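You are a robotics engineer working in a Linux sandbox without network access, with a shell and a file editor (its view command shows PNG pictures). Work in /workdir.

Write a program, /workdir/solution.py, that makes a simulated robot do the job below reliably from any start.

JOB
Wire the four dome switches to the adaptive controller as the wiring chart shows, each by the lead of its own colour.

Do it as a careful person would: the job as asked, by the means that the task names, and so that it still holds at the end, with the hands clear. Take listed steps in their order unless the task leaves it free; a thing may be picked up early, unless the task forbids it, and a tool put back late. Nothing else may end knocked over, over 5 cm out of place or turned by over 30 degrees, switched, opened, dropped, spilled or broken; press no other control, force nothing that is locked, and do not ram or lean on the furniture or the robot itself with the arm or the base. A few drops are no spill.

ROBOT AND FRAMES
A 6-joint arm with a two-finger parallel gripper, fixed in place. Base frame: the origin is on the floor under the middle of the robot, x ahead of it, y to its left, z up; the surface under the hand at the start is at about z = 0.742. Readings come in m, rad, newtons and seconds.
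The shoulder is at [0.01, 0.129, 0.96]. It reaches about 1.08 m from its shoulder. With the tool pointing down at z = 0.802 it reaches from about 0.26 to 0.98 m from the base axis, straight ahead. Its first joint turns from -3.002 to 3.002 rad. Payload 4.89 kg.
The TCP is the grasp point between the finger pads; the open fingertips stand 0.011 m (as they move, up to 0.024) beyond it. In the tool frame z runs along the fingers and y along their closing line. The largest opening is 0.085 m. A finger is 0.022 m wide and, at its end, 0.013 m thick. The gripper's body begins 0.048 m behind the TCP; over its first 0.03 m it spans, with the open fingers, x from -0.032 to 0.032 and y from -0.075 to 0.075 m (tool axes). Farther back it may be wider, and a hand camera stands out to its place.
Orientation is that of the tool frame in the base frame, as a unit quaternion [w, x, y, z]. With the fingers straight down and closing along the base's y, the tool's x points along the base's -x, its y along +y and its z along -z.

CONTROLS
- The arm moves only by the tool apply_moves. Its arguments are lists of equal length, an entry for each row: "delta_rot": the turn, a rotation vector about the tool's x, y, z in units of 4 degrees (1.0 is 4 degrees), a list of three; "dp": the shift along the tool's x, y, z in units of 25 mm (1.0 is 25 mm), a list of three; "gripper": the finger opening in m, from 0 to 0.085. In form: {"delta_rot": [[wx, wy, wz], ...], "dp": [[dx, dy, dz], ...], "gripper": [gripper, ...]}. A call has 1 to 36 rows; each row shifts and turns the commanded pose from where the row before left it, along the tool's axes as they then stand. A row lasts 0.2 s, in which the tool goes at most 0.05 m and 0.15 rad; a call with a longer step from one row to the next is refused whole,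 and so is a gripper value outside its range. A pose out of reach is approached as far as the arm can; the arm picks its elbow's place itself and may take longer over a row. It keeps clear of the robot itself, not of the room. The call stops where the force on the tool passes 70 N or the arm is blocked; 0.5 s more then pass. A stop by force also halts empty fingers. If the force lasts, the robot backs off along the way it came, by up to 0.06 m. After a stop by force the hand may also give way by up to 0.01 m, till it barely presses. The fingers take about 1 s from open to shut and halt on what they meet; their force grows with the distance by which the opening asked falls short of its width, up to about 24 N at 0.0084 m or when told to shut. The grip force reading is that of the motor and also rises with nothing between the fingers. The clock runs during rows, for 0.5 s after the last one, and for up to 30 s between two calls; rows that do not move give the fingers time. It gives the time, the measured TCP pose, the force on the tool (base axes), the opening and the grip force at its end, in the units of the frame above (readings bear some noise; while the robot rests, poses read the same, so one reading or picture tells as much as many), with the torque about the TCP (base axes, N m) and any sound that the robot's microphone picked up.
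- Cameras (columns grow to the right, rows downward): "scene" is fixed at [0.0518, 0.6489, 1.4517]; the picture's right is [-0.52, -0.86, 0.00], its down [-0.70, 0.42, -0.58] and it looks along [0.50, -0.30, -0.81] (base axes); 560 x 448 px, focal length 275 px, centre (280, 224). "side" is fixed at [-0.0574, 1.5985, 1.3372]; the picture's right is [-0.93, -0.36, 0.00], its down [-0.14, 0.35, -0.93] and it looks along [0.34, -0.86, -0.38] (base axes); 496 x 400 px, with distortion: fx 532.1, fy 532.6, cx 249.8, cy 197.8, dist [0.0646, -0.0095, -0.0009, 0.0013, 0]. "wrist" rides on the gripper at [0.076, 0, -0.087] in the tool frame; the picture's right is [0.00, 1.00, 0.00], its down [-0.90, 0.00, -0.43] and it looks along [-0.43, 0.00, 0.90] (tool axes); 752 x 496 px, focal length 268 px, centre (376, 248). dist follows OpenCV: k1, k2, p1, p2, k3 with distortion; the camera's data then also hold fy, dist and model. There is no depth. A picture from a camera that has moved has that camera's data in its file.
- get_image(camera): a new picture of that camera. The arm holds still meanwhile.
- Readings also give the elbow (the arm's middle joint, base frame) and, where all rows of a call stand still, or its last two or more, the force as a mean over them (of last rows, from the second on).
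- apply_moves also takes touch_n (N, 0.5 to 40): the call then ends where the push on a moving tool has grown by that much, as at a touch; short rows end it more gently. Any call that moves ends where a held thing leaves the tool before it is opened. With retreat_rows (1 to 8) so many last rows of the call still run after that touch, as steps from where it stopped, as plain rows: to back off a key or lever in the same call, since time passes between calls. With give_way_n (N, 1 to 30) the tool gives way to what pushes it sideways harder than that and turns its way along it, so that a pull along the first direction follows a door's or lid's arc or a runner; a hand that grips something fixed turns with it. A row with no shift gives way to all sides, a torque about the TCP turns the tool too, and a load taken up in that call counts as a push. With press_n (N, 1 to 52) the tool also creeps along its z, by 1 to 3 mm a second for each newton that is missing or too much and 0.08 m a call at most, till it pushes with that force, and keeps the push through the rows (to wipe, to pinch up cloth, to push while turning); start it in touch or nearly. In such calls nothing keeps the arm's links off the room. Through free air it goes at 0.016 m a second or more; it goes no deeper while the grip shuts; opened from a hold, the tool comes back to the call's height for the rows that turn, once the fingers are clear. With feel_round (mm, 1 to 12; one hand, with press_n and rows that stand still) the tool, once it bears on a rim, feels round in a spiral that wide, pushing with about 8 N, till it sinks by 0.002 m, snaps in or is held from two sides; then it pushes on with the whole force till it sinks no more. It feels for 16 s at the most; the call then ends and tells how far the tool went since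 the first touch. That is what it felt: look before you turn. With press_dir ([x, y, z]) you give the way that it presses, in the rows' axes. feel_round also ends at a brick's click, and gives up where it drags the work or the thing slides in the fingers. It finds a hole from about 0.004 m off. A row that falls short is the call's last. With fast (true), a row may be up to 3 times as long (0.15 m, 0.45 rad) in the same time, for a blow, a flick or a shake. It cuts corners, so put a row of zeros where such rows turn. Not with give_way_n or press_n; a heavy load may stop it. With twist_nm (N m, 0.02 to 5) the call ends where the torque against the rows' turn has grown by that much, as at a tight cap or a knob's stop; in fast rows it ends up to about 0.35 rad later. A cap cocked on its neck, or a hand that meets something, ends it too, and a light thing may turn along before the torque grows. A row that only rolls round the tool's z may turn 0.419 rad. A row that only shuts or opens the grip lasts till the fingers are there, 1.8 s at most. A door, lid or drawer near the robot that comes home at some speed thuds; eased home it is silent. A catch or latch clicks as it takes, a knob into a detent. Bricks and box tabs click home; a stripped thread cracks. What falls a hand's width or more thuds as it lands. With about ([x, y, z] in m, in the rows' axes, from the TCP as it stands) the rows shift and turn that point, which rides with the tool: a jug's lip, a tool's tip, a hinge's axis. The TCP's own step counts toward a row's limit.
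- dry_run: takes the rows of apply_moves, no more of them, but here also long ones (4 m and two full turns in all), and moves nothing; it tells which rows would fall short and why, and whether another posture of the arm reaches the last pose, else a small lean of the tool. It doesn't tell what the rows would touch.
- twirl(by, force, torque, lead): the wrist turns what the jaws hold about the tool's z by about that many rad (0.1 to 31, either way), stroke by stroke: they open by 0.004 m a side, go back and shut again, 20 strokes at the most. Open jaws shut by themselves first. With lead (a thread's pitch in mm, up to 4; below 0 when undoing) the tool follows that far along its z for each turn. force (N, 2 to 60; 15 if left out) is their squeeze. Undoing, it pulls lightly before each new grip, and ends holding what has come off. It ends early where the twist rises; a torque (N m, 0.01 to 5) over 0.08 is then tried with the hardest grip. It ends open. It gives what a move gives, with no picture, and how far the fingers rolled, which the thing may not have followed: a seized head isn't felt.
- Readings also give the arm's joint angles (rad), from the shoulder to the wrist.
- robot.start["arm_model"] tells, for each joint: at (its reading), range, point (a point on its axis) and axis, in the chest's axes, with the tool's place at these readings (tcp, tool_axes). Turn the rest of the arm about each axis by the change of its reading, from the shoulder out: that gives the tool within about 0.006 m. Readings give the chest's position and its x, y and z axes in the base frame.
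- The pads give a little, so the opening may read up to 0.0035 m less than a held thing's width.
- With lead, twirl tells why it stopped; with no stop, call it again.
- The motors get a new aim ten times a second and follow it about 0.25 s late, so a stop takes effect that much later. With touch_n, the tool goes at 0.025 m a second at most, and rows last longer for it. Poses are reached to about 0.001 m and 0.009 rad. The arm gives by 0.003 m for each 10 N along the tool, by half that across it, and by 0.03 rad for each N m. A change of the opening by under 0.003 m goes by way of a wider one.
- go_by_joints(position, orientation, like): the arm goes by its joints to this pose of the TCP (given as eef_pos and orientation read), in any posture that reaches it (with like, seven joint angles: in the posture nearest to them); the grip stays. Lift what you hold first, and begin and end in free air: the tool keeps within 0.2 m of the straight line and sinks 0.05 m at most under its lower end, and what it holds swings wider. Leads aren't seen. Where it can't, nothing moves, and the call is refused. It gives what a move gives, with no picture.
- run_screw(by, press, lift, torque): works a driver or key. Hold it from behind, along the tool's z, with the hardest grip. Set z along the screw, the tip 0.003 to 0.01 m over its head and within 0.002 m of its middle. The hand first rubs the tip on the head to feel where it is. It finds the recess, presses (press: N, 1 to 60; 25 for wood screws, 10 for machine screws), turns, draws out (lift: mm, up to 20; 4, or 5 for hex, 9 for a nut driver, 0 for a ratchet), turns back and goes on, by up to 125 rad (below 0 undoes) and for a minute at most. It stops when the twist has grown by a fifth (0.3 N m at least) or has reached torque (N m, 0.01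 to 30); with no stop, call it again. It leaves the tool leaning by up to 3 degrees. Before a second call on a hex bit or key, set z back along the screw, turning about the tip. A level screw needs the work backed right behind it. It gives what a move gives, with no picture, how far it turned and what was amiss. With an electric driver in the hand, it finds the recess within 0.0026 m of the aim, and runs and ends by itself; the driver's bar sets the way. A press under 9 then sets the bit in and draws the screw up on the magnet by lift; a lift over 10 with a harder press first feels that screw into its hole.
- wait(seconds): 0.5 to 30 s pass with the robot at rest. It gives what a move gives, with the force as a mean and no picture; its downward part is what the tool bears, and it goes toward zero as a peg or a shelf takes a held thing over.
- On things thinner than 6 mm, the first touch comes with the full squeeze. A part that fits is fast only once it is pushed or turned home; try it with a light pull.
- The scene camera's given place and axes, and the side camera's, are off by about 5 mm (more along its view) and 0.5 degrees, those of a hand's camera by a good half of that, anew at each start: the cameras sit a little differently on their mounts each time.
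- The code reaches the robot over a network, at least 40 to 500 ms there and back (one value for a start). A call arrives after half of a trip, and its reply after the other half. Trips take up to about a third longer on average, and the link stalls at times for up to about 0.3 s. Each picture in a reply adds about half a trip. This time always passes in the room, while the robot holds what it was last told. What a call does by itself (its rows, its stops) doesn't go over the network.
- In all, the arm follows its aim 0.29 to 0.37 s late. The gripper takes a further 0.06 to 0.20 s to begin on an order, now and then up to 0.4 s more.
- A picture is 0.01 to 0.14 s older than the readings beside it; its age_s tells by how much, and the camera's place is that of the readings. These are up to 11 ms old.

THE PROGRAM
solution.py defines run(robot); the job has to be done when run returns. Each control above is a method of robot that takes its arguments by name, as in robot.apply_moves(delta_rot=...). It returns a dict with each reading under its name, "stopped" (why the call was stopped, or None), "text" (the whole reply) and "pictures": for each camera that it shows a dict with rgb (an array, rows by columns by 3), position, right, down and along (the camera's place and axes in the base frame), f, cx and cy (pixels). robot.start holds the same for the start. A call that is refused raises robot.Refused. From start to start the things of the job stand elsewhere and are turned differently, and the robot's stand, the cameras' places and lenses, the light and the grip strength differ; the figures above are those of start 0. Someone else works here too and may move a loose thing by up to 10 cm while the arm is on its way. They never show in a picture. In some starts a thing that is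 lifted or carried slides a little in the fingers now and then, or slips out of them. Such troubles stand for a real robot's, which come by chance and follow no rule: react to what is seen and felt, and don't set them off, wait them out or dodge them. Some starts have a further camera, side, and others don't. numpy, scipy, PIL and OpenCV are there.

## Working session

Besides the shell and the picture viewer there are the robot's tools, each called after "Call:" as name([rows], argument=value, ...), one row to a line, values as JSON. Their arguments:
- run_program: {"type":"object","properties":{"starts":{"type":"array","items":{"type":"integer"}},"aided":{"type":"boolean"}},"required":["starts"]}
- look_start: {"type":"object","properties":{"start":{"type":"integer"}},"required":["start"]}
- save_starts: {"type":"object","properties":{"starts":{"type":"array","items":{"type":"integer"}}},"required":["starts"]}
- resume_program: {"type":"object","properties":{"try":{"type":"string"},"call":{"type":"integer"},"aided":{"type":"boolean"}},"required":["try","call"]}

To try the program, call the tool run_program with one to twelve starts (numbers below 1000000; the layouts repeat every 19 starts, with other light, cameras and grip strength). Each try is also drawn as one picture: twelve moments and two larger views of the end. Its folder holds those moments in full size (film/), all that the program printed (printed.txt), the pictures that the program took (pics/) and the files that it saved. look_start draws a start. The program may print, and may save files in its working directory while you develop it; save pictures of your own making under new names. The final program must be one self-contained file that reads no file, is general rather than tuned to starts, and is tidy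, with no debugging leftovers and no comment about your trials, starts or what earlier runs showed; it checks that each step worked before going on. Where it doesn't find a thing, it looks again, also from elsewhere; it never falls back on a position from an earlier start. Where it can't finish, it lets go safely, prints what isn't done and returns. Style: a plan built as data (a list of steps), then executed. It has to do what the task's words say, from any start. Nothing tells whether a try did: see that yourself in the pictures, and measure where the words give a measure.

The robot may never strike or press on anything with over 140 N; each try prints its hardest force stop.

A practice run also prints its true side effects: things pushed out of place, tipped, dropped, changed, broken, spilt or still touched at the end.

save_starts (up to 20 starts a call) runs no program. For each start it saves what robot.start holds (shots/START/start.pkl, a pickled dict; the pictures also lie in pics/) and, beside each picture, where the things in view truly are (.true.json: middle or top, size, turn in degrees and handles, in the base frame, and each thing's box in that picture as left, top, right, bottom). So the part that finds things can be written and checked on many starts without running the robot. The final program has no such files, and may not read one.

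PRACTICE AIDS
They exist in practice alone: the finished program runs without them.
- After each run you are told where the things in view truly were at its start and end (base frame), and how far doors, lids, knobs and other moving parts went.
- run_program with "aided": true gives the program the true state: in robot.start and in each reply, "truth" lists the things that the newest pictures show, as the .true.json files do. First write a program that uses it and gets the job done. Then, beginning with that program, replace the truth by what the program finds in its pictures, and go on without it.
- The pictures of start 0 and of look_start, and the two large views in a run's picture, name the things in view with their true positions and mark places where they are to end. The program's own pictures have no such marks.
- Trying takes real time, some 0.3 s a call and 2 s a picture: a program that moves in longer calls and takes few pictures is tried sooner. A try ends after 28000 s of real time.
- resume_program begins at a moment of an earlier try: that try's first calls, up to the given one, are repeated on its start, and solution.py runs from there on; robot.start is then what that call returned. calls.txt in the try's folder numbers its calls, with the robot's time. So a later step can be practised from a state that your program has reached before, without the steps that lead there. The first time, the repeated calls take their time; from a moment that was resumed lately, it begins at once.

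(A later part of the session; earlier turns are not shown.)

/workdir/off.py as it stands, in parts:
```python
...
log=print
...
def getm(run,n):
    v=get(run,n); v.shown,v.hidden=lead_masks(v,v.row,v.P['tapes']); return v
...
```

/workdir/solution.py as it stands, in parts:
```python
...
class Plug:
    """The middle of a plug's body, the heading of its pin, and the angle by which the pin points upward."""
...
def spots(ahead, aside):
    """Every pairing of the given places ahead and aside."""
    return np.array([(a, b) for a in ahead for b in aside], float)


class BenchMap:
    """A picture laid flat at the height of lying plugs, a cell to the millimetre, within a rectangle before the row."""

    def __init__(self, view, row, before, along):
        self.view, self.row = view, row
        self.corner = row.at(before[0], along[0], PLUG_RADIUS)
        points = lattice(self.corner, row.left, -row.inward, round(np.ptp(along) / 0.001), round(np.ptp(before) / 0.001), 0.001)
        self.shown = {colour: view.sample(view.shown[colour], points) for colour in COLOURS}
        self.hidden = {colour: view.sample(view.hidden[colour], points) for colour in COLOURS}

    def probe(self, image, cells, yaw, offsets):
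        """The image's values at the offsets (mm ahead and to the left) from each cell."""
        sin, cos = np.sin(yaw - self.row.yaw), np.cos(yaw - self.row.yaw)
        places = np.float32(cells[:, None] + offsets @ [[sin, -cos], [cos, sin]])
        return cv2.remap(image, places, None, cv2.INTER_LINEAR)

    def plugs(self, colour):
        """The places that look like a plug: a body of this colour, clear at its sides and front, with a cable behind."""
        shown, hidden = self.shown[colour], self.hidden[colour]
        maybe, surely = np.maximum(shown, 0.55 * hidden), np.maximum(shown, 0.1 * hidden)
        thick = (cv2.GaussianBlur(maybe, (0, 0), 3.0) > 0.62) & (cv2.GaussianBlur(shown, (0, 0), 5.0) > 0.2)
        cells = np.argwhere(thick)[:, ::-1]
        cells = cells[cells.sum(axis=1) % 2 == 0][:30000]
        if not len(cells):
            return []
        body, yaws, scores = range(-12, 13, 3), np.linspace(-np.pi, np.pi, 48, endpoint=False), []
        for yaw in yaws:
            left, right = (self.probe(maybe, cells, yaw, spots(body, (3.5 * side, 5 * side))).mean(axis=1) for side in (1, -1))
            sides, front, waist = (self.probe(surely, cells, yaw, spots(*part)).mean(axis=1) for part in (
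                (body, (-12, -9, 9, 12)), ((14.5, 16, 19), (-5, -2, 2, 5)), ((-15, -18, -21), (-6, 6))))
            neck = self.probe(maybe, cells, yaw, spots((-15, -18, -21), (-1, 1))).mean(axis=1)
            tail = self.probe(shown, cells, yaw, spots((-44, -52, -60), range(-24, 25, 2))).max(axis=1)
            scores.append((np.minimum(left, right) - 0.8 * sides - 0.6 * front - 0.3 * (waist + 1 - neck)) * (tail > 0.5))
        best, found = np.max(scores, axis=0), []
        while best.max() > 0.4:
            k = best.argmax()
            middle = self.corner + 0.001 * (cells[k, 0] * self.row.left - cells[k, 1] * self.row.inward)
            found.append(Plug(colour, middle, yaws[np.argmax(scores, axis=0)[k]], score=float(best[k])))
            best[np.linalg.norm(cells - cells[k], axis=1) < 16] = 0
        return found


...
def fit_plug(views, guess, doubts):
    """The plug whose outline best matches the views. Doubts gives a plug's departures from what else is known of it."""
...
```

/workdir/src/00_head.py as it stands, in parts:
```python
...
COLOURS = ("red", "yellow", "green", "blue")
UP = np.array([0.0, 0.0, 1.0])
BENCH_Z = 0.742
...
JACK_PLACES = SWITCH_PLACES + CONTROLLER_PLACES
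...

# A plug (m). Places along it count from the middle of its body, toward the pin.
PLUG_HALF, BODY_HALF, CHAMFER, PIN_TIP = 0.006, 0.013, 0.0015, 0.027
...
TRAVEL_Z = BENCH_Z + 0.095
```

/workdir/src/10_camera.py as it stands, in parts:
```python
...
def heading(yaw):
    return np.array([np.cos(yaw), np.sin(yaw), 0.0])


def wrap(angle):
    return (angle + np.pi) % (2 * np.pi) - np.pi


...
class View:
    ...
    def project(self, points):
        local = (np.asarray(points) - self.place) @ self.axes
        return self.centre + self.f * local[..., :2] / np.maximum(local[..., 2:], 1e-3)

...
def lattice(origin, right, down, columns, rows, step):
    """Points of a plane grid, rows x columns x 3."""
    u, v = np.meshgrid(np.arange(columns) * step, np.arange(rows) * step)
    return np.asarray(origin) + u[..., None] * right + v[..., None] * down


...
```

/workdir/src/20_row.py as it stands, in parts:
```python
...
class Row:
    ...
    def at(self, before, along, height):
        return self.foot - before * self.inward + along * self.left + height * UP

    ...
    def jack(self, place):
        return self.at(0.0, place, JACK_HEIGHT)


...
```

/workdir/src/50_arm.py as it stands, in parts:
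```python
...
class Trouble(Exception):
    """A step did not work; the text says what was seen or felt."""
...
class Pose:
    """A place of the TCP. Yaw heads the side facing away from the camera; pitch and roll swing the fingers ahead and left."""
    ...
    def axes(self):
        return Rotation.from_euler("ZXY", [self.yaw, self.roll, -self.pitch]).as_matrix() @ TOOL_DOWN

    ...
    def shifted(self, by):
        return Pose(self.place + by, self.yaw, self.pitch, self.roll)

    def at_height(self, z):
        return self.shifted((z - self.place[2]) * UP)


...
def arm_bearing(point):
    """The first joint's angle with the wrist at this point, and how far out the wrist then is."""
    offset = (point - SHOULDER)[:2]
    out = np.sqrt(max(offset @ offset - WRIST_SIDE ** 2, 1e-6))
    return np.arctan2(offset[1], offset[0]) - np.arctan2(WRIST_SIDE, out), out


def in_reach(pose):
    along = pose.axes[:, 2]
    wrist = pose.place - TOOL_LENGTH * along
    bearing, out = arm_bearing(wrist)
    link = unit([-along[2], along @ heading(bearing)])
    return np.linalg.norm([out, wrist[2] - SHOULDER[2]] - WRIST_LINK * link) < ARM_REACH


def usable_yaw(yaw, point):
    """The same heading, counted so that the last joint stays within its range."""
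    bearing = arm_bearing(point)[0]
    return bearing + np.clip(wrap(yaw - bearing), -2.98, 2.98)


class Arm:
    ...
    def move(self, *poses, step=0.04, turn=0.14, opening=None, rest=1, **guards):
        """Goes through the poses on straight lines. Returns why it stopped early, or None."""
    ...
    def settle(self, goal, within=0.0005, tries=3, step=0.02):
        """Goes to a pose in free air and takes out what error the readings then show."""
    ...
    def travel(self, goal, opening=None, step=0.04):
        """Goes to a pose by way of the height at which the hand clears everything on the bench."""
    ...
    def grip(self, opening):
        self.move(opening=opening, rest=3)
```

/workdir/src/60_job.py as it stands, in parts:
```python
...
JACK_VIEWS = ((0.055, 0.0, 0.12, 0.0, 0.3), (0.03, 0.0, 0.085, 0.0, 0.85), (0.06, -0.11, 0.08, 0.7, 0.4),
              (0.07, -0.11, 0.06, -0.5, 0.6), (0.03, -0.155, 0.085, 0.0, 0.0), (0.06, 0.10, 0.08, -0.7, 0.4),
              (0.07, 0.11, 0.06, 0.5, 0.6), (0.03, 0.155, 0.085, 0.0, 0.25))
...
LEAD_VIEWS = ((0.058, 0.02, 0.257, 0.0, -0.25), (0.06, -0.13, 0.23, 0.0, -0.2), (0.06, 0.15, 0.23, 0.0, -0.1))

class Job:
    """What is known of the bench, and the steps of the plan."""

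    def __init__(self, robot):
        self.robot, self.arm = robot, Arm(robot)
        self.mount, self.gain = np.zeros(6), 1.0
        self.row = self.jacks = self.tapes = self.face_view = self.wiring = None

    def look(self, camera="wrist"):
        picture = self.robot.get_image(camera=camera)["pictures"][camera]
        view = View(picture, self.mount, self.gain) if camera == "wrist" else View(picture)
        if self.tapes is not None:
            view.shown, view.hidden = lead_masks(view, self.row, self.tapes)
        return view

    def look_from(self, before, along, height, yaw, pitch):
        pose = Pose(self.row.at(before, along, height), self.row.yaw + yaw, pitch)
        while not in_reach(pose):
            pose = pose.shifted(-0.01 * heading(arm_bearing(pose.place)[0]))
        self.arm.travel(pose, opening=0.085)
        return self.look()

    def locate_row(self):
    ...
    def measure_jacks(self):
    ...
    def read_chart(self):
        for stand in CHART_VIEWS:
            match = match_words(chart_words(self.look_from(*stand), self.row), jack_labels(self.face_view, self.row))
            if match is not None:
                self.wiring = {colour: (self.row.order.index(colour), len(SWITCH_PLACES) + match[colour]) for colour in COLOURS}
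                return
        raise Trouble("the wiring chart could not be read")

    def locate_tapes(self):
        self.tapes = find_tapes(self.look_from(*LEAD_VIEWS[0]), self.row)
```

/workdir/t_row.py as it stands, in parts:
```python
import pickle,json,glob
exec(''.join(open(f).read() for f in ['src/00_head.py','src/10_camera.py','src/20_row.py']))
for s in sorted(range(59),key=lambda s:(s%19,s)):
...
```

View /workdir/v/m.png

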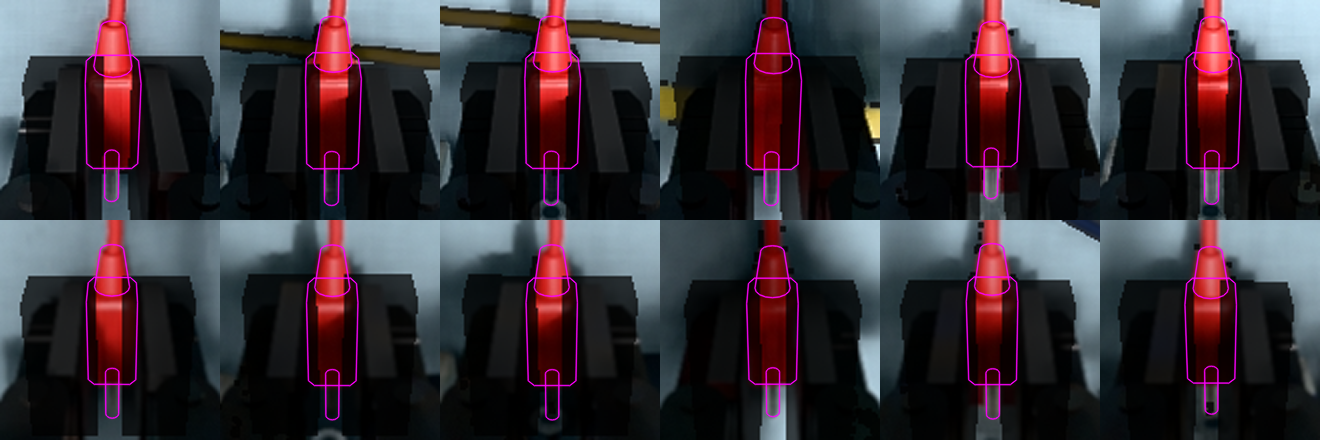

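```bash
cd /workdir && python3 - <<'E'
s=open('src/30_plugs.py').read()
a=s.index('class BenchMap'); b=s.index('    def plugs(self')
s=s[:a]+'''class BenchMap:
    """A plan, a cell to the millimetre, of what all the views agree on at any of the heights."""

    def __init__(self, views, row, middle, half_sizes, heights):
        self.row = row
        self.corner = row.at(row.before(middle) - half_sizes[0], row.along(middle) - half_sizes[1], 0.0)
        rows, columns = (round(2000 * half) for half in half_sizes)
        layers = [{colour: (view.shown[colour], view.hidden[colour]) for colour in COLOURS} for view in views]
        self.shown, self.hidden = ({colour: np.zeros((rows, columns), np.float32) for colour in COLOURS} for _ in range(2))
        for height in heights:
            points = lattice(self.corner + height * UP, row.left, -row.inward, columns, rows, 0.001)
            pixels = [np.float32(view.project(points)) for view in views]
            for colour, (k, plan) in product(COLOURS, enumerate((self.shown, self.hidden))):
                seen = [cv2.remap(layer[colour][k], p, None, cv2.INTER_LINEAR) for layer, p in zip(layers, pixels)]
                plan[colour] = np.maximum(plan[colour], np.min(seen, axis=0))

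    def cell(self, point):
        return 1000 * np.array([[(point - self.corner) @ self.row.left, (self.corner - point) @ self.row.inward]])

    def others(self, colour):
        return np.max([self.shown[other] for other in COLOURS if other != colour], axis=0)

    def probe(self, image, cells, yaw, offsets):
        """The image's values at the offsets (mm ahead and to the left) from each cell."""
        sin, cos = np.sin(yaw - self.row.yaw), np.cos(yaw - self.row.yaw)
        places = np.float32(cells[:, None] + offsets @ [[sin, -cos], [cos, sin]])
        return cv2.remap(image, places, None, cv2.INTER_LINEAR)

    def cable(self, plug):
        """Places on the cable behind a plug: the point, the heading toward the plug, and the way from its middle."""
        point, yaw, track = plug.middle - 0.023 * heading(plug.yaw), plug.yaw, []
        own = self.shown[plug.colour]
        for way in np.arange(0.029, 0.105, 0.006):
            turns = np.linspace(-0.4, 0.4, 17)
            support = [self.probe(own, self.cell(point), yaw + turn, spots(range(-15, -2), (-1, 0, 1))).mean() for turn in turns]
            if max(support) < 0.25:
                break
            yaw += turns[np.argmax(support - 0.2 * np.abs(turns))]
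            point = point - 0.006 * heading(yaw)
            track.append((point, yaw, way))
        return track

'''+s[b:]
s=s.replace("middle = self.corner + 0.001 * (cells[k, 0] * self.row.left - cells[k, 1] * self.row.inward)","middle = self.corner + 0.001 * (cells[k, 0] * self.row.left - cells[k, 1] * self.row.inward) + PLUG_HALF * UP")
s+='''

def fit_loose(views, guess):
    """A plug seen from two sides. One that is nearly flat on the bench is taken to lie flat on it."""
    level = guess.middle[2]
    plug = fit_plug(views, guess, lambda plug: [(plug.middle[2] - level) / 0.01, plug.pitch / 0.3, plug.roll])
    if plug.middle[2] < BENCH_Z + PLUG_HALF + 0.0008 and abs(plug.pitch) < 0.045:
        plug.middle[2], plug.pitch = BENCH_Z + PLUG_HALF, 0.0
    return plug


def fit_sliding(views, guess, aside):
    """A plug that can only have moved along its own axis, and by about the given distance to the side."""
    def doubts(plug):
        turns = np.array([plug.yaw - guess.yaw, plug.pitch - guess.pitch]) / 0.002
        return np.r_[(plug.middle - guess.middle) @ guess.axes / [0.01, aside, 0.00005], turns, (plug.roll - guess.roll) / 0.2]
    return fit_plug(views, guess, doubts)
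'''
open('src/30_plugs.py','w').write(s)

s=open('src/50_arm.py').read()
s=s.replace('''def usable_yaw''','''def leaned(pose):
    """The pose with the fingers swung away from the robot, and if need be drawn nearer, until the arm reaches it."""
    bearing, lean, result = arm_bearing(pose.place)[0], 0.0, pose
    while not in_reach(result):
        lean, place = (lean + 0.05, result.place) if lean < 0.5 else (lean, result.place - 0.01 * heading(bearing))
        result = Pose(place, pose.yaw, pose.pitch + lean * np.cos(bearing - pose.yaw), pose.roll + lean * np.sin(bearing - pose.yaw))
    return result


def usable_yaw''')
open('src/50_arm.py','w').write(s)
s=open('src/00_head.py').read()
s+='''FINGER_TIP, PAD_HALF, FINGER_THICKNESS = 0.024, 0.011, 0.013
'''
open('src/00_head.py','w').write(s)
E
cat > src/55_grasp.py <<'E'


# ---------------------------------------------------------------- taking hold

@dataclass
class Sight:
    """A close look at a plug: its fit, and plans of the leads around it on the bench and above it."""
    plug: Plug
    low: BenchMap
    high: BenchMap

    def clutter(self, plan, point, yaw, opening, ahead=(-12, 12)):
        """The area (mm²) of other leads under and between the fingers, and of the plug's own lead under them."""
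        reach, colour = round(1000 * (opening / 2 + FINGER_THICKNESS)) + 1, self.plug.colour
        offsets = spots(range(ahead[0], ahead[1] + 1), range(-reach, reach + 1))
        own, others = (plan.probe(image, plan.cell(point), yaw, offsets)[0] > 0.5 for image in (plan.shown[colour], plan.others(colour)))
        return np.count_nonzero(others | own & (np.abs(offsets[:, 1]) > 10))


@dataclass
class Grasp:
    """The hand comes down at the entry, slides to the pose and shuts there. Way is the length of lead up to the plug."""
    pose: Pose
    entry: Pose
    opening: float
    way: float
    cost: float


@dataclass
class Hold:
    """Where a plug sits in the hand: its middle in the tool's axes, and its pitch against the tool's."""
    colour: str
    offset: np.ndarray
    tilt: float

    def plug(self, pose):
        return Plug(self.colour, pose.place + pose.axes @ self.offset, pose.yaw, pose.pitch + self.tilt, pose.roll)

    def pose(self, tip, yaw, roll=0.0):
        """The hand's pose that holds the plug level with its tip here."""
        hand = Pose(np.zeros(3), yaw, -self.tilt, roll)
        return hand.shifted(tip - self.plug(hand).tip)


def hand_points(opening):
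    """Points on the undersides of the fingertips, the fingers' links and the gripper's body, in the tool's axes."""
    half = opening / 2
    levels = ((PAD_HALF, half + FINGER_THICKNESS, FINGER_TIP), (PAD_HALF, half + 0.038, -0.008),
              (0.0195, half + 0.038, -0.014), (0.0195, 0.075, -0.033), (0.032, 0.075, -0.048))
    return np.array([(a, b, z) for x, y, z in levels for a in np.linspace(-x, x, 5) for b in np.linspace(-y, y, 17)])


def hand_fits(pose, opening, row, taken):
    """Whether the hand is in reach and clear of the boxes, the plugs in the taken jacks and the things beside the work."""
    points = pose.place + hand_points(opening) @ pose.axes.T
    before, along, height = row.before(points), row.along(points), points[:, 2] - BENCH_Z
    blocks = KEEP_OUT + tuple((0.045, JACK_PLACES[jack] - 0.01, JACK_PLACES[jack] + 0.01, 0.042) for jack in taken)
    return in_reach(pose) and not any(((before < front) & (along > first) & (along < last) & (height < top)).any()
                                      for front, first, last, top in blocks)


def pinch_pose(point, yaw, pitch, gap):
    """The pose with the pads on both sides of a point and their lowest corners this far above the bench."""
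    hand = Pose(np.zeros(3), usable_yaw(yaw, point), pitch)
    tips = np.append(point[:2], BENCH_Z + gap + PAD_HALF * abs(np.sin(pitch)))
    return hand.shifted(tips - FINGER_TIP * hand.axes[:, 2])


def grasps_at(sight, point, yaw, way, fits, entries=(0,)):
    """The grasps at a point of a lead for which the hand has room."""
    plug, on_body = sight.plug, abs(way) < BODY_HALF
    outward = np.sign(np.cos(yaw - arm_bearing(point)[0]))
    for opening, entry in product((0.024, 0.019) if on_body else (0.018,), entries):
        start = point + 0.001 * entry * heading(yaw)
        lying = sight.clutter(sight.low, point, yaw, opening, (min(entry, 0) - 12, max(entry, 0) + 12))
        gap = max(0.0048 if lying > 8 else 0.001, plug.middle[2] - BENCH_Z - 0.005) if on_body else 0.0005
        for pitch in outward * np.array([0.0, 0.1, 0.2, 0.3]):
            poses = [pinch_pose(p, yaw, pitch, gap) for p in (point, start)]
            if all(fits(pose, opening) for pose in poses):
                standing = sight.clutter(sight.high, start, yaw, opening)
                cost = standing + (min(lying, 20) * 0.2 if on_body else lying) + 0.1 * abs(entry) + 200 * (abs(way) + 0.024 - opening)
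                yield Grasp(*poses, opening, way, cost + 5 * abs(pitch))
                break


def body_grasps(sight, fits):
    """Grasps from which the plug can be pushed into a jack. An entry off the body pushes a crossing cable aside."""
    plug = sight.plug
    return [grasp for way in (0.0, 0.004, 0.008)
            for grasp in grasps_at(sight, plug.middle - way * heading(plug.yaw), plug.yaw, way, fits, range(-36, 37, 12))]


def handle_grasps(sight, fits):
    """Grasps on the pin, the neck or the cable, which serve to carry the plug to a free place."""
    plug = sight.plug
    handles = [(plug.middle - way * heading(plug.yaw), plug.yaw, way) for way in (-0.026, 0.026)] + sight.low.cable(plug)
    return [grasp for handle in handles for grasp in grasps_at(sight, *handle, fits)]


def hook_pose(sight, row, fits):
    """Where the shut fingers, leaning back, can come down between the boxes and a plug or its cable; or None."""
    plug = sight.plug
    spine = [(plug.middle - way * heading(plug.yaw), PLUG_HALF + 0.001 if abs(way) <= BODY_HALF else 0.003, way)
             for way in (-0.026, -0.02, -0.013, -0.006, 0.0, 0.006, 0.013, 0.02)]
    spine += [(point, 0.002, way) for point, _, way in sight.low.cable(plug)]
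    hand = Pose(np.zeros(3), usable_yaw(row.yaw + np.pi, plug.middle), -HOOK_PITCH)
    corner = hand.axes @ [-PAD_HALF, 0.0, FINGER_TIP]
    for spare in (0.007, 0.003, 0.0):
        for point, _, _ in sorted(spine, key=lambda part: abs(part[2] - 0.007))[:9 if spare else None]:
            along = row.along(point)
            gap = min(row.before(p) - radius for p, radius, _ in spine if abs(row.along(p) - along) < FINGER_THICKNESS + 0.002)
            pose = hand.shifted(row.at(gap - spare, along, 0.0015) - corner)
            if fits(pose, 0.0):
                return pose
    return None
E
python3 - <<'E'
s=open('/workdir/src/00_head.py').read()
s=s.replace("# A plug (m).","""# What the hand keeps out of: (reaches this far before the row, from and to along it, height).
KEEP_OUT = ((0.0015, -0.227, 0.227, 0.0565), (-0.012, -0.227, 0.227, 0.063), (0.03, 0.297, 1.0, 0.036),
            (0.03, -1.0, -0.297, 0.036), (1.0, 0.315, 1.0, 0.036), (1.0, -1.0, -0.315, 0.036))

# A plug (m).""")
s+="HOOK_PITCH = 0.6\n"
open('/workdir/src/00_head.py','w').write(s)
s=open('/workdir/src/60_job.py').read()
s=s.replace("""        self.row = self.jacks = self.tapes = self.face_view = self.wiring = None
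""","""        self.row = self.jacks = self.tapes = self.face_view = self.wiring = self.overview = None
        self.seated, self.mistaken = {}, []
""")
s=s.replace("""        pose = Pose(self.row.at(before, along, height), self.row.yaw + yaw, pitch)
        while not in_reach(pose):
            pose = pose.shifted(-0.01 * heading(arm_bearing(pose.place)[0]))
        self.arm.travel(pose, opening=0.085)
""","""        pose = Pose(self.row.at(before, along, height), self.row.yaw + yaw, pitch)
        while not in_reach(pose):
            pose = pose.shifted(-0.01 * heading(arm_bearing(pose.place)[0]))
        self.arm.travel(pose, opening=0.085)
""")
s+='''
    def fits(self, pose, opening):
        return hand_fits(pose, opening, self.row, self.seated)

    def seated_plug(self, colour, jack):
        return Plug(colour, self.jacks[jack] - BODY_HALF * self.row.inward, self.row.yaw)

    def loose_plugs(self, view, colour):
        """The plugs of a colour that the overview shows, without those in their jacks."""
        fast = [view.project(self.seated_plug(colour, jack).middle) for jack in self.seated if self.seated[jack] == colour]
        found = [plug for plug in self.overview.plugs(colour)
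                 if all(np.linalg.norm(view.project(plug.middle) - pixel) > 16 for pixel in fast)
                 and all(np.linalg.norm(plug.middle - place) > 0.012 for place in self.mistaken)]
        return found[:2 - len(fast)]

    def survey(self, colours):
        """The loose plugs of these colours; where one is missing, from further viewpoints."""
        best = {colour: [] for colour in colours}
        for stand in LEAD_VIEWS:
            view = self.look_from(*stand)
            self.overview = BenchMap([view], self.row, self.row.at(0.15, 0.0, 0.0), (0.18, 0.40), [PLUG_HALF])
            for colour in colours:
                best[colour] = max(best[colour], self.loose_plugs(view, colour), key=lambda plugs: sum(p.score for p in plugs))
            if all(sum(p.score > 0.55 for p in best[c]) + list(self.seated.values()).count(c) == 2 for c in colours):
                break
        log("survey", {c: [(round(self.row.before(p.middle) * 1e3), round(self.row.along(p.middle) * 1e3), round(p.yaw, 1), round(p.score, 2)) for p in best[c]] for c in best})
        return best

    def examine(self, plug):
        """Looks at a plug from beside and from behind, and follows it if it has been moved."""
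        for _ in range(3):
            yaw = usable_yaw(plug.yaw, plug.middle)
            across = yaw - np.pi / 2 * (1 if yaw > self.row.yaw else -1)
            views = []
            for turn in (across, yaw):
                self.arm.travel(leaned(Pose(plug.middle, turn).at_height(TRAVEL_Z + 0.005)), opening=0.085)
                views.append(self.look())
            found = BenchMap(views[1:], self.row, plug.middle, (0.16, 0.16), [plug.middle[2] - BENCH_Z]).plugs(plug.colour)
            if not found:
                break
            near = min(found, key=lambda other: np.linalg.norm(other.middle - plug.middle) + 0.05 * (1 - other.score))
            moved = np.linalg.norm(near.middle - plug.middle) > 0.02 or abs(wrap(near.yaw - plug.yaw)) > 0.6
            plug = near if moved else fit_loose(views, near)
            log("examine", self.robot.n, plug.colour, moved, plug.middle.round(4), np.round([plug.yaw, plug.pitch, plug.roll, plug.score], 2))
            if not moved and plug.score > 0.7:
                low, high = (BenchMap(views, self.row, plug.middle, (0.12, 0.12), heights)
                             for heights in ((0.002, 0.005), np.arange(0.012, 0.06, 0.004)))
                return Sight(plug, low, high)
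        raise Trouble(f"no {plug.colour} plug shows clearly where one was seen")

    def take(self, grasp):
        """Comes down over a plug or cable and shuts the fingers on it."""
        arm, on_body = self.arm, abs(grasp.way) < BODY_HALF
        arm.move(grasp.entry.at_height(max(arm.aim.place[2], TRAVEL_Z)), opening=grasp.opening, rest=3)
        arm.settle(grasp.entry.shifted(0.025 * UP), within=0.0008, tries=1)
        pose = grasp.pose
        if arm.move(grasp.entry, step=0.004, touch_n=3):
            short = arm.pose.place[2] - pose.place[2]
            if arm.pose.place[2] - FINGER_TIP - BENCH_Z > (0.007 if on_body else 0.002):
                raise Trouble("the fingers came down on something")
            pose = pose.shifted(max(short + 0.001, 0.0) * UP)
        if arm.move(pose, step=0.004, touch_n=4):
            raise Trouble("the fingers were held up beside the plug")
        arm.grip(0.0)
        if on_body and arm.width > 0.0135:
            arm.grip(grasp.opening)
            arm.move(pose.at_height(max(pose.place[2], BENCH_Z + FINGER_TIP + 0.005)))
            arm.grip(0.0)
        if not (0.0095 < arm.width < 0.0135 if on_body else 0.0005 < arm.width < 0.0135):
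            raise Trouble(f"the fingers shut to {1000 * arm.width:.1f} mm, which is not the lead")

    def let_go(self):
        """Opens the fingers a little and draws them up."""
        arm = self.arm
        if arm.aim.place[2] < TRAVEL_Z - 0.001:
            if arm.opening < 0.018:
                arm.grip(0.018)
            arm.move(arm.aim.at_height(TRAVEL_Z), step=0.012, rest=0)

    def free_place(self, plug):
        """A place near a plug, clear of other leads and of the boxes, that its cable reaches."""
        def cost(point):
            clutter = self.overview.probe(others, self.overview.cell(point), 0.0, around).mean()
            taut = max([np.linalg.norm(point - self.jacks[jack]) - 0.26 for jack in ends] + [0.0])
            return 4 * clutter + 10 * taut + abs(np.linalg.norm(point - plug.middle) - 0.08) + (not in_reach(Pose(1.04 * point, 0.0)))
        others, around = self.overview.others(plug.colour), spots(range(-44, 45, 2), range(-44, 45, 2))
        ends = [jack for jack in self.seated if self.seated[jack] == plug.colour]
        places = [self.row.at(before, along, PLUG_HALF) for before in np.arange(0.11, 0.23, 0.02) for along in np.arange(-0.24, 0.25, 0.02)]
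        return min((point for point in places if np.linalg.norm(point - plug.middle) > 0.05), key=cost)

    def lay_down(self, pose):
        """Sets what the fingers hold on the bench at this pose and leaves it."""
        self.arm.travel(pose.shifted(0.025 * UP), step=0.025)
        self.arm.move(pose.shifted(0.001 * UP), step=0.004, touch_n=3)
        self.let_go()

    def move_aside(self, plug, grasp):
        self.take(grasp)
        goal = leaned(grasp.pose.shifted((self.free_place(plug) - plug.middle) * [1, 1, 0]))
        height = max(TRAVEL_Z, BENCH_Z + 0.05 + grasp.way)
        self.arm.move(self.arm.aim.at_height(height), goal.shifted(0.6 * max(grasp.way - 0.03, 0.0) * heading(goal.yaw)).at_height(height), step=0.02)
        self.lay_down(goal)

    def sweep_out(self, hook):
        """Pushes a plug away from the boxes with the shut fingers."""
        arm = self.arm
        arm.travel(hook.at_height(TRAVEL_Z), opening=0.0)
        arm.settle(hook.shifted(0.02 * UP))
        if arm.move(hook, step=0.003, touch_n=3):
            arm.move(arm.aim.shifted(0.0007 * UP))
        way = max(0.105 - self.row.before(hook.place), 0.04)
        arm.move(arm.aim.shifted(-way * self.row.inward), step=0.005, touch_n=6)
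        arm.move(arm.aim.shifted(0.008 * self.row.inward + 0.008 * UP), arm.aim.at_height(TRAVEL_Z), step=0.02, rest=0)

    def make_room(self, sight, tried):
        """Brings a plug that cannot be taken as it lies to where it can. Tried counts the earlier goes."""
        plug, handles = sight.plug, handle_grasps(sight, self.fits)
        boxed_in = not body_grasps(sight, self.fits) and self.row.before(plug.middle) < 0.08
        hook = hook_pose(sight, self.row, self.fits) if boxed_in else None
        handles = sorted(handles + body_grasps(sight, self.fits), key=lambda grasp: grasp.cost)
        log("room", tried, boxed_in, hook is not None and (round(self.row.before(hook.place), 4), round(self.row.along(hook.place), 3)), [(round(g.way, 3), round(g.cost)) for g in handles[:4]])
        if hook is not None and (tried % 3 < 2 or not handles):
            self.sweep_out(hook)
        elif handles:
            self.move_aside(plug, handles[min(2 * (tried // 2), len(handles) - 1)])
        else:
            raise Trouble(f"the hand has no room at the {plug.colour} plug")

    def clear_boxes(self):
        """Moves all plugs that lie too near the boxes for the fingers, while no lead hangs over them yet."""
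        for tried in range(3):
            plugs = [plug for found in self.survey(COLOURS).values() for plug in found if self.row.before(plug.middle) < 0.08]
            plugs = [plug for plug in plugs if not any(self.fits(pinch_pose(plug.middle, plug.yaw, pitch, 0.001), 0.024) for pitch in (0.0, 0.3))]
            for plug in plugs:
                try:
                    sight = self.examine(plug)
                    if not body_grasps(sight, self.fits):
                        self.make_room(sight, tried)
                except Trouble as trouble:
                    log("TROUBLE", trouble)
                    self.let_go()
            if not plugs:
                return

    def in_hand(self, hold):
        """How far ahead and to the left of its known place the picture shows the held plug."""
        view, pose = self.look(), self.arm.pose
        for side in (1, -1):
            pad = np.array(list(product((-0.03, PAD_HALF), (side * 0.0035, side * 0.02), (0.012, FINGER_TIP))))
            outline = cv2.convexHull(np.int32(np.round(view.project(pose.place + pad @ pose.axes.T))))
            cv2.fillConvexPoly(view.hidden[hold.colour], outline, 1)
        guess = hold.plug(pose)
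        plug = fit_sliding([view], guess, 0.001)
        shift = (plug.middle - guess.middle) @ guess.axes
        log("in hand", self.robot.n, (shift * 1e3).round(1), round(plug.score, 2), self.arm.width, (hold.offset * 1e3).round(1), round(hold.tilt, 2))
        if self.arm.width < 0.008:
            raise Trouble(f"the {hold.colour} plug is no longer in the fingers")
        return shift[:2]

    def push_in(self, hold, jack):
        """Carries the held plug before its jack and pushes it home; where the pin meets the face, tries higher and lower."""
        arm, row = self.arm, self.row
        aim = self.jacks[jack] - 0.0004 * UP
        outward = np.sign(np.sin(arm_bearing(aim)[0] - row.yaw))
        roll = next((r for r in outward * np.arange(0.0, 0.5, 0.05) if in_reach(hold.pose(aim + 0.02 * row.inward, row.yaw, r).at_height(TRAVEL_Z))), 0.45)
        arm.move(arm.aim.shifted(0.012 * UP), step=0.006)
        first = self.in_hand(hold)
        arm.travel(hold.pose(aim - 0.012 * row.inward, row.yaw, roll), step=0.02)
        ahead, left = self.in_hand(hold)
        hold = replace(hold, offset=hold.offset + [-ahead, left, 0.0])
        for up, aside in PUSH_OFFSETS:
            front = hold.pose(aim + up * UP + aside * row.left, row.yaw, roll)
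            arm.settle(front.shifted(-0.004 * row.inward))
            arm.heard.clear()
            for force in (14, 22):
                arm.move(front.shifted(0.022 * row.inward), step=0.002, touch_n=force)
                depth = (arm.pose.place - front.place) @ row.inward
                log("push", up, aside, force, round(depth * 1e3, 1), arm.heard)
                if arm.heard or depth < 0.004:
                    break
                front = arm.pose.shifted(-depth * row.inward)
            if arm.heard or depth > 0.011:
                arm.move(arm.aim.shifted(-0.0005 * row.inward))
                return
            arm.move(arm.aim.shifted(-(depth + 0.004) * row.inward), step=0.004)
        raise Trouble(f"the {hold.colour} plug did not go into its jack")

    def gap_at(self, colour, jack, views):
        """How far a plug stands out of a jack, or None if the views show none there."""
        home = self.seated_plug(colour, jack)
        plug = fit_sliding(views, home, 0.0003)
        gap = (home.middle - plug.middle) @ self.row.inward
        log("gap", self.robot.n, colour, jack, round(gap * 1e3, 1), round(plug.score, 2))
        return gap if plug.score > 0.5 else None

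    def recover(self, plug):
        """Leaves the hand empty and above the bench."""
        if self.arm.opening == 0.0 and self.arm.width > 0.008 and self.arm.pose.place[2] > BENCH_Z + 0.036:
            self.arm.move(self.arm.aim.shifted(-0.01 * self.row.inward))
            self.lay_down(pinch_pose(self.free_place(plug), self.row.yaw, 0.0, 0.002))
        self.let_go()

    def plug_in(self, colour, jack):
        """Puts one end of a lead into a jack."""
        side = np.sign(2 * JACK_PLACES[jack] - sum(JACK_PLACES[end] for end in self.wiring[colour]))
        failed = moves = 0
        for _ in range(10):
            plugs = self.survey([colour])[colour]
            if not plugs:
                raise Trouble(f"no loose {colour} plug is in view")
            plug = max(plugs, key=lambda plug: side * self.row.along(plug.middle))
            try:
                sight = self.examine(plug)
                plug, grasp = sight.plug, min(body_grasps(sight, self.fits), key=lambda grasp: grasp.cost, default=None)
                log("grasp", grasp and (grasp.way, grasp.opening, round(grasp.cost, 1), round(grasp.pose.pitch, 2), round(grasp.pose.place[2], 4), round(np.linalg.norm(grasp.entry.place - grasp.pose.place), 3)))
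                if grasp is None or grasp.cost > 20 or failed >= 2:
                    failed, moves = 0, moves + 1
                    self.make_room(sight, moves - 1)
                    continue
                self.take(grasp)
                pose = self.arm.pose
                hold = Hold(colour, pose.axes.T @ (plug.middle - pose.place) * [1, 0, 1], plug.pitch - pose.pitch)
                self.arm.move(self.arm.aim.shifted(grasp.entry.place - grasp.pose.place + 0.002 * UP), step=0.006, rest=0)
                self.push_in(hold, jack)
                self.let_go()
                self.arm.move(opening=0.085, rest=4)
                if self.gap_at(colour, jack, [self.look()]) is not None:
                    self.seated[jack] = colour
                    return
            except Trouble as trouble:
                log("TROUBLE", trouble)
                failed += 1
                self.recover(plug)
        raise Trouble(f"the {colour} plug could not be put in")

    def wiring_steps(self):
        """The leads nearest the boxes come first, so that the hanging loops cover few plugs."""
        plugs, steps = self.survey(COLOURS), []
        for colour in sorted(COLOURS, key=lambda c: min([self.row.before(p.middle) for p in plugs[c]] + [1.0])):
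            middle = np.mean([self.row.along(p.middle) for p in plugs[colour]] or [0.0])
            jacks = sorted(self.wiring[colour], key=lambda jack: JACK_PLACES[jack], reverse=middle > np.mean([JACK_PLACES[j] for j in self.wiring[colour]]))
            steps += [(colour, jack) for jack in jacks if jack not in self.seated]
        return steps
'''
s=s.replace("\n\n\nclass Job:","\nPUSH_OFFSETS = ((0.0, 0.0), (0.0022, 0.0), (-0.0022, 0.0), (0.0, 0.002), (0.0, -0.002), (0.0044, 0.0), (-0.0044, 0.0))\n\n\nclass Job:")
open('/workdir/src/60_job.py','w').write(s)
E
cat > try1.py <<'E'
def run(robot):
    j=Job(robot); j.locate_row(); j.measure_jacks(); j.read_chart(); j.locate_tapes(); j.clear_boxes()
    for c,k in j.wiring_steps():
        log("STEP",c,k)
        try: j.plug_in(c,k)
        except Trouble as t: log("FAILED",t); print("not done:",t)
    j.look_from(*LEAD_VIEWS[0]); j.look_from(*JACK_VIEWS[0]); log("END", j.seated)
E
cat > t_off.py <<'E'
exec(open('off.py').read())
import ast,time
for r in ('011_start7','011_start12','011_start8','011_start1'):
    for l in open(f'runs/{r}/log.txt'):
        if not l.startswith('plug'): continue
        m=re.match(r'plug (\w+) (\d+) (\[.*\]) (\S+)',l); c,n,mid,yaw=m[1],int(m[2]),np.array(ast.literal_eval(m[3])),float(m[4])
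        vs=[getm(r,n-2),getm(r,n)]; row=vs[0].row
        if row.before(mid)>0.11: continue
        t0=time.time()
        f=BenchMap(vs[1:],row,mid,(0.16,0.16),[0.006]).plugs(c); p=fit_loose(vs,min(f,key=lambda q:np.linalg.norm(q.middle-mid)))
        low, high = (BenchMap(vs, row, p.middle, (0.12, 0.12), h) for h in ((0.002, 0.005), np.arange(0.012, 0.06, 0.004)))
        S=Sight(p,low,high); fits=lambda pose,o: hand_fits(pose,o,row,{})
        t1=time.time(); G=sorted(body_grasps(S,fits),key=lambda g:g.cost); t2=time.time(); Hd=sorted(handle_grasps(S,fits),key=lambda g:g.cost); h=hook_pose(S,row,fits)
        print(r,c[0],round(row.before(p.middle)*1e3),round(row.along(p.middle)*1e3),[round(q.score,2) for q in f],len(low.cable(p)),[(g.way,g.opening,round(g.cost),round(g.pose.pitch,1),round(g.pose.place[2],4)) for g in G[:1]],[(round(g.way,3),round(g.cost)) for g in Hd[:2]],h and (round(row.before(h.place),4),round(row.along(h.place),3),round(h.place[2],4)),round(t1-t0,1),round(t2-t1,1))
E
python3 t_off.py | sed 's/np.float64//g'
```

```text
011_start7 r 51 -107 [0.86] 13 [] [((0.065), 14)] ((0.0407), (-0.101), (0.7698)) 0.6 0.1
011_start7 y 94 179 [0.89, 0.48] 13 [(0.0, 0.019, 2, (0.0), (0.767))] [(-0.026, 7), ((0.095), 20)] ((0.0832), (0.174), (0.7698)) 0.6 0.1
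011_start7 y 108 -202 [0.84] 1 [(0.0, 0.024, 4, (-0.0), (0.7708))] [(-0.026, 120), ((0.029), 127)] ((0.0979), (-0.196), (0.7698)) 0.4 0.1
011_start7 b 66 107 [0.87] 13 [(0.0, 0.019, 1, (0.0), (0.767))] [((0.083), 40), ((0.077), 50)] ((0.0563), (0.101), (0.7698)) 0.4 0.1
011_start7 b 107 -275 [0.92, 0.44] 13 [(0.0, 0.024, 0, (-0.0), (0.767))] [(0.026, 6), ((0.029), 7)] ((0.0966), (-0.269), (0.7698)) 0.9 0.1
011_start12 y 43 -183 [0.9] 13 [] [] ((0.0329), (-0.177), (0.7695)) 0.6 0.1
011_start12 y 74 193 [0.89] 13 [(0.0, 0.024, 0, (0.0), (0.767))] [(0.026, 6), ((0.029), 7)] ((0.0632), (0.187), (0.7695)) 0.9 0.2
011_start12 b 51 112 [0.86] 13 [] [((0.089), 21), ((0.095), 21)] ((0.0402), (0.106), (0.7695)) 0.5 0.1
011_start12 b 50 -264 [0.89, 0.4] 10 [(0.004, 0.024, 1, (-0.0), (0.767))] [(0.026, 8), ((0.029), 8)] ((0.0401), (-0.258), (0.7695)) 1.2 0.2
011_start8 r 40 98 [0.87, 0.4] 13 [] [((0.071), 15), ((0.077), 17)] ((0.028), (0.092), (0.7698)) 1.2 0.1
011_start8 y 93 -129 [0.89] 13 [(0.0, 0.024, 4, (-0.0), (0.7708))] [((0.101), 60), ((0.095), 90)] ((0.0822), (-0.123), (0.7698)) 0.6 0.1
011_start8 y 29 243 [0.79] 13 [] [(-0.026, 7)] ((0.0174), (0.243), (0.7698)) 0.8 0.2
011_start1 r 96 -272 [0.86] 13 [(0.0, 0.024, 0, (-0.0), (0.767))] [(0.026, 6), ((0.029), 7)] ((0.0849), (-0.266), (0.7701)) 0.6 0.2
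011_start1 y 40 -93 [0.95] 13 [] [] ((0.0302), (-0.088), (0.7701)) 0.5 0.1
011_start1 y 51 290 [0.64, 0.51] 0 [] [] None 0.7 0.2
```

```bash
cd /workdir && cat src/*.py dev.py try1.py > solution.py && python3 -c "import solution" && cat > sum.py <<'E'
import sys,glob,re
for d in sorted(glob.glob(f'runs/{sys.argv[1]}*')):
    print('==',d)
    for l in open(d+'/log.txt'):
        if not l.startswith('  #') and (len(sys.argv)<3 or re.search(sys.argv[2],l)): print(re.sub(r'np\.\w+\(([^)]*)\)',r'\1',l.strip())[:230])
E
```

```text
(no output)
```

Call:
run_program(starts=[0,6,7,12], aided=true)

```text
start 0: the program ran to its end; ended at 529 s after 294 calls; force stops 0; side effects: none; picture: runs/013_start0/film.png
truly, at the start (base frame, m): green lead middle [0.38, 0.595, 0.744]; green plug middle [0.349, 0.786, 0.748], turned -76.0 degrees; green plug middle [0.411, 0.403, 0.748], turned -83.0 degrees; red lead middle [0.286, 0.594, 0.744]; red plug middle [0.261, 0.786, 0.748], turned -93.0 degrees; red plug middle [0.312, 0.402, 0.748], turned -94.0 degrees; blue lead middle [0.329, 0.525, 0.744]; blue plug middle [0.323, 0.72, 0.748], turned -100.0 degrees; blue plug middle [0.316, 0.333, 0.748], turned -65.0 degrees; yellow lead middle [0.421, 0.509, 0.744]; yellow plug middle [0.412, 0.703, 0.748], turned -111.0 degrees; yellow plug middle [0.429, 0.315, 0.748], turned -64.0 degrees; encoder roller middle [0.506, 0.197, 0.76], turned -90.0 degrees; blue screwdriver middle [0.335, 0.19, 0.757], turned 0.0 degrees; encoder roller middle [0.506, 0.146, 0.76], turned -90.0 degrees; brass idler roller middle [0.5, 0.095, 0.76], turned -90.0 degrees
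truly, at the end (base frame, m): green lead middle [0.372, 0.445, 0.757]; green plug middle [0.463, 0.525, 0.774], turned -95.0 degrees; green plug middle [0.463, 0.333, 0.774], turned 99.0 degrees; red lead middle [0.368, 0.566, 0.758]; red plug middle [0.463, 0.647, 0.774], turned -106.0 degrees; red plug middle [0.463, 0.465, 0.774], turned 157.0 degrees; blue lead middle [0.365, 0.495, 0.757]; blue plug middle [0.463, 0.555, 0.774], turned -10.0 degrees; blue plug middle [0.463, 0.403, 0.774], turned -47.0 degrees; yellow lead middle [0.431, 0.621, 0.761]; yellow plug middle [0.463, 0.717, 0.774], turned -166.0 degrees; yellow plug middle [0.463, 0.585, 0.774], turned 15.0 degrees; wiring chart middle [0.72, 0.57, 0.875], turned -98.0 degrees; green arcade button middle [0.464, 0.841, 0.759], turned 90.0 degrees; encoder roller middle [0.506, 0.197, 0.76], turned -90.0 degrees; white arcade button middle [0.527, 0.841, 0.759], turned 90.0 degrees

start 6: the program ran to its end; ended at 735 s after 342 calls; force stops 0; side effects: none; picture: runs/013_start6/film.png
truly, at the start (base frame, m): green lead middle [0.321, 0.508, 0.744]; green plug middle [0.312, 0.702, 0.748], turned -83.0 degrees; green plug middle [0.329, 0.315, 0.748], turned -90.0 degrees; red lead middle [0.425, 0.655, 0.744]; red plug middle [0.426, 0.849, 0.748], turned -101.0 degrees; red plug middle [0.423, 0.461, 0.748], turned -86.0 degrees; blue lead middle [0.495, 0.611, 0.744]; blue plug middle [0.49, 0.805, 0.748], turned -104.0 degrees; blue plug middle [0.498, 0.418, 0.748], turned -75.0 degrees; yellow lead middle [0.453, 0.492, 0.744]; yellow plug middle [0.494, 0.682, 0.748], turned -103.0 degrees; yellow plug middle [0.411, 0.303, 0.748], turned -68.0 degrees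; blue screwdriver middle [0.385, 0.24, 0.757], turned 0.0 degrees; encoder roller middle [0.556, 0.248, 0.76], turned -90.0 degrees
truly, at the end (base frame, m): green lead middle [0.419, 0.49, 0.758]; green plug middle [0.513, 0.575, 0.774], turned -10.0 degrees; green plug middle [0.513, 0.383, 0.774], turned 38.0 degrees; red lead middle [0.416, 0.606, 0.757]; red plug middle [0.513, 0.697, 0.774], turned -28.0 degrees; red plug middle [0.513, 0.515, 0.774], turned 114.0 degrees; blue lead middle [0.423, 0.555, 0.758]; blue plug middle [0.513, 0.605, 0.774], turned 10.0 degrees; blue plug middle [0.513, 0.453, 0.774], turned -77.0 degrees; yellow lead middle [0.412, 0.713, 0.759]; yellow plug middle [0.512, 0.767, 0.774], turned -17.0 degrees; yellow plug middle [0.513, 0.635, 0.774], turned -90.0 degrees; wiring chart middle [0.747, 0.632, 0.875], turned -99.0 degrees; green arcade button middle [0.514, 0.891, 0.759], turned 90.0 degrees; white arcade button middle [0.577, 0.891, 0.759], turned 90.0 degrees; encoder roller middle [0.556, 0.248, 0.76], turned -90.0 degrees

start 7: the program ran to its end; ended at 488 s after 264 calls; force stops 0; side effects: none; picture: runs/013_start7/film.png
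truly, at the start (base frame, m): green lead middle [0.39, 0.503, 0.744]; green plug middle [0.383, 0.697, 0.748], turned -84.0 degrees; green plug middle [0.397, 0.309, 0.748], turned -91.0 degrees; red lead middle [0.535, 0.656, 0.744]; red plug middle [0.498, 0.846, 0.748], turned -84.0 degrees; red plug middle [0.573, 0.466, 0.748], turned -72.0 degrees; blue lead middle [0.523, 0.492, 0.747]; blue plug middle [0.557, 0.684, 0.748], turned -118.0 degrees; blue plug middle [0.517, 0.298, 0.748], turned 156.0 degrees; yellow lead middle [0.517, 0.564, 0.745]; yellow plug middle [0.529, 0.756, 0.748], turned -99.0 degrees; yellow plug middle [0.517, 0.37, 0.748], turned 43.0 degrees; trackball housing middle [0.495, 0.12, 0.762], turned -90.0 degrees; cross screw middle [0.622, 0.099, 0.758], turned 90.0 degrees; brass idler roller middle [0.65, 0.145, 0.76], turned -90.0 degrees; cross screw middle [0.622, 0.057, 0.758], turned 90.0 degrees
truly, at the end (base frame, m): green lead middle [0.519, 0.49, 0.759]; green plug middle [0.613, 0.575, 0.774], turned -123.0 degrees; green plug middle [0.613, 0.383, 0.774], turned 135.0 degrees; red lead middle [0.519, 0.619, 0.76]; red plug middle [0.612, 0.697, 0.774], turned 105.0 degrees; red plug middle [0.613, 0.515, 0.774], turned 92.0 degrees; blue lead middle [0.517, 0.541, 0.758]; blue plug middle [0.613, 0.605, 0.774], turned -48.0 degrees; blue plug middle [0.613, 0.453, 0.774], turned -112.0 degrees; yellow lead middle [0.519, 0.685, 0.76]; yellow plug middle [0.613, 0.767, 0.774], turned 91.0 degrees; yellow plug middle [0.613, 0.635, 0.774], turned 103.0 degrees; wiring chart middle [0.848, 0.638, 0.875], turned -82.0 degrees; green arcade button middle [0.614, 0.891, 0.759], turned 90.0 degrees; white arcade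 button middle [0.677, 0.891, 0.759], turned 90.0 degrees; encoder roller middle [0.656, 0.247, 0.76], turned -90.0 degrees

start 12: the program ran to its end; ended at 579 s after 357 calls; force stops 0; side effects: none; picture: runs/013_start12/film.png
truly, at the start (base frame, m): green lead middle [0.325, 0.708, 0.744]; green plug middle [0.339, 0.901, 0.748], turned -90.0 degrees; green plug middle [0.311, 0.514, 0.748], turned -97.0 degrees; red lead middle [0.391, 0.7, 0.744]; red plug middle [0.405, 0.894, 0.748], turned -104.0 degrees; red plug middle [0.377, 0.507, 0.748], turned -89.0 degrees; blue lead middle [0.467, 0.55, 0.745]; blue plug middle [0.473, 0.738, 0.748], turned -99.0 degrees; blue plug middle [0.474, 0.359, 0.748], turned -94.0 degrees; yellow lead middle [0.468, 0.63, 0.746]; yellow plug middle [0.45, 0.82, 0.748], turned -134.0 degrees; yellow plug middle [0.481, 0.44, 0.75], turned -21.0 degrees
truly, at the end (base frame, m): green lead middle [0.419, 0.54, 0.758]; green plug middle [0.512, 0.625, 0.774], turned 139.0 degrees; green plug middle [0.513, 0.433, 0.774], turned 37.0 degrees; red lead middle [0.418, 0.667, 0.759]; red plug middle [0.513, 0.747, 0.774], turned -173.0 degrees; red plug middle [0.513, 0.565, 0.774], turned -99.0 degrees; blue lead middle [0.42, 0.599, 0.757]; blue plug middle [0.511, 0.655, 0.774], turned -5.0 degrees; blue plug middle [0.513, 0.503, 0.774], turned 102.0 degrees; yellow lead middle [0.469, 0.699, 0.773]; yellow plug middle [0.508, 0.816, 0.774], turned 91.0 degrees; yellow plug middle [0.513, 0.685, 0.774], turned 92.0 degrees; wiring chart middle [0.754, 0.64, 0.875], turned -82.0 degrees; green arcade button middle [0.514, 0.941, 0.759], turned 90.0 degrees; white arcade button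 middle [0.577, 0.941, 0.759], turned 90.0 degrees; encoder roller middle [0.556, 0.297, 0.76], turned -90.0 degrees
```

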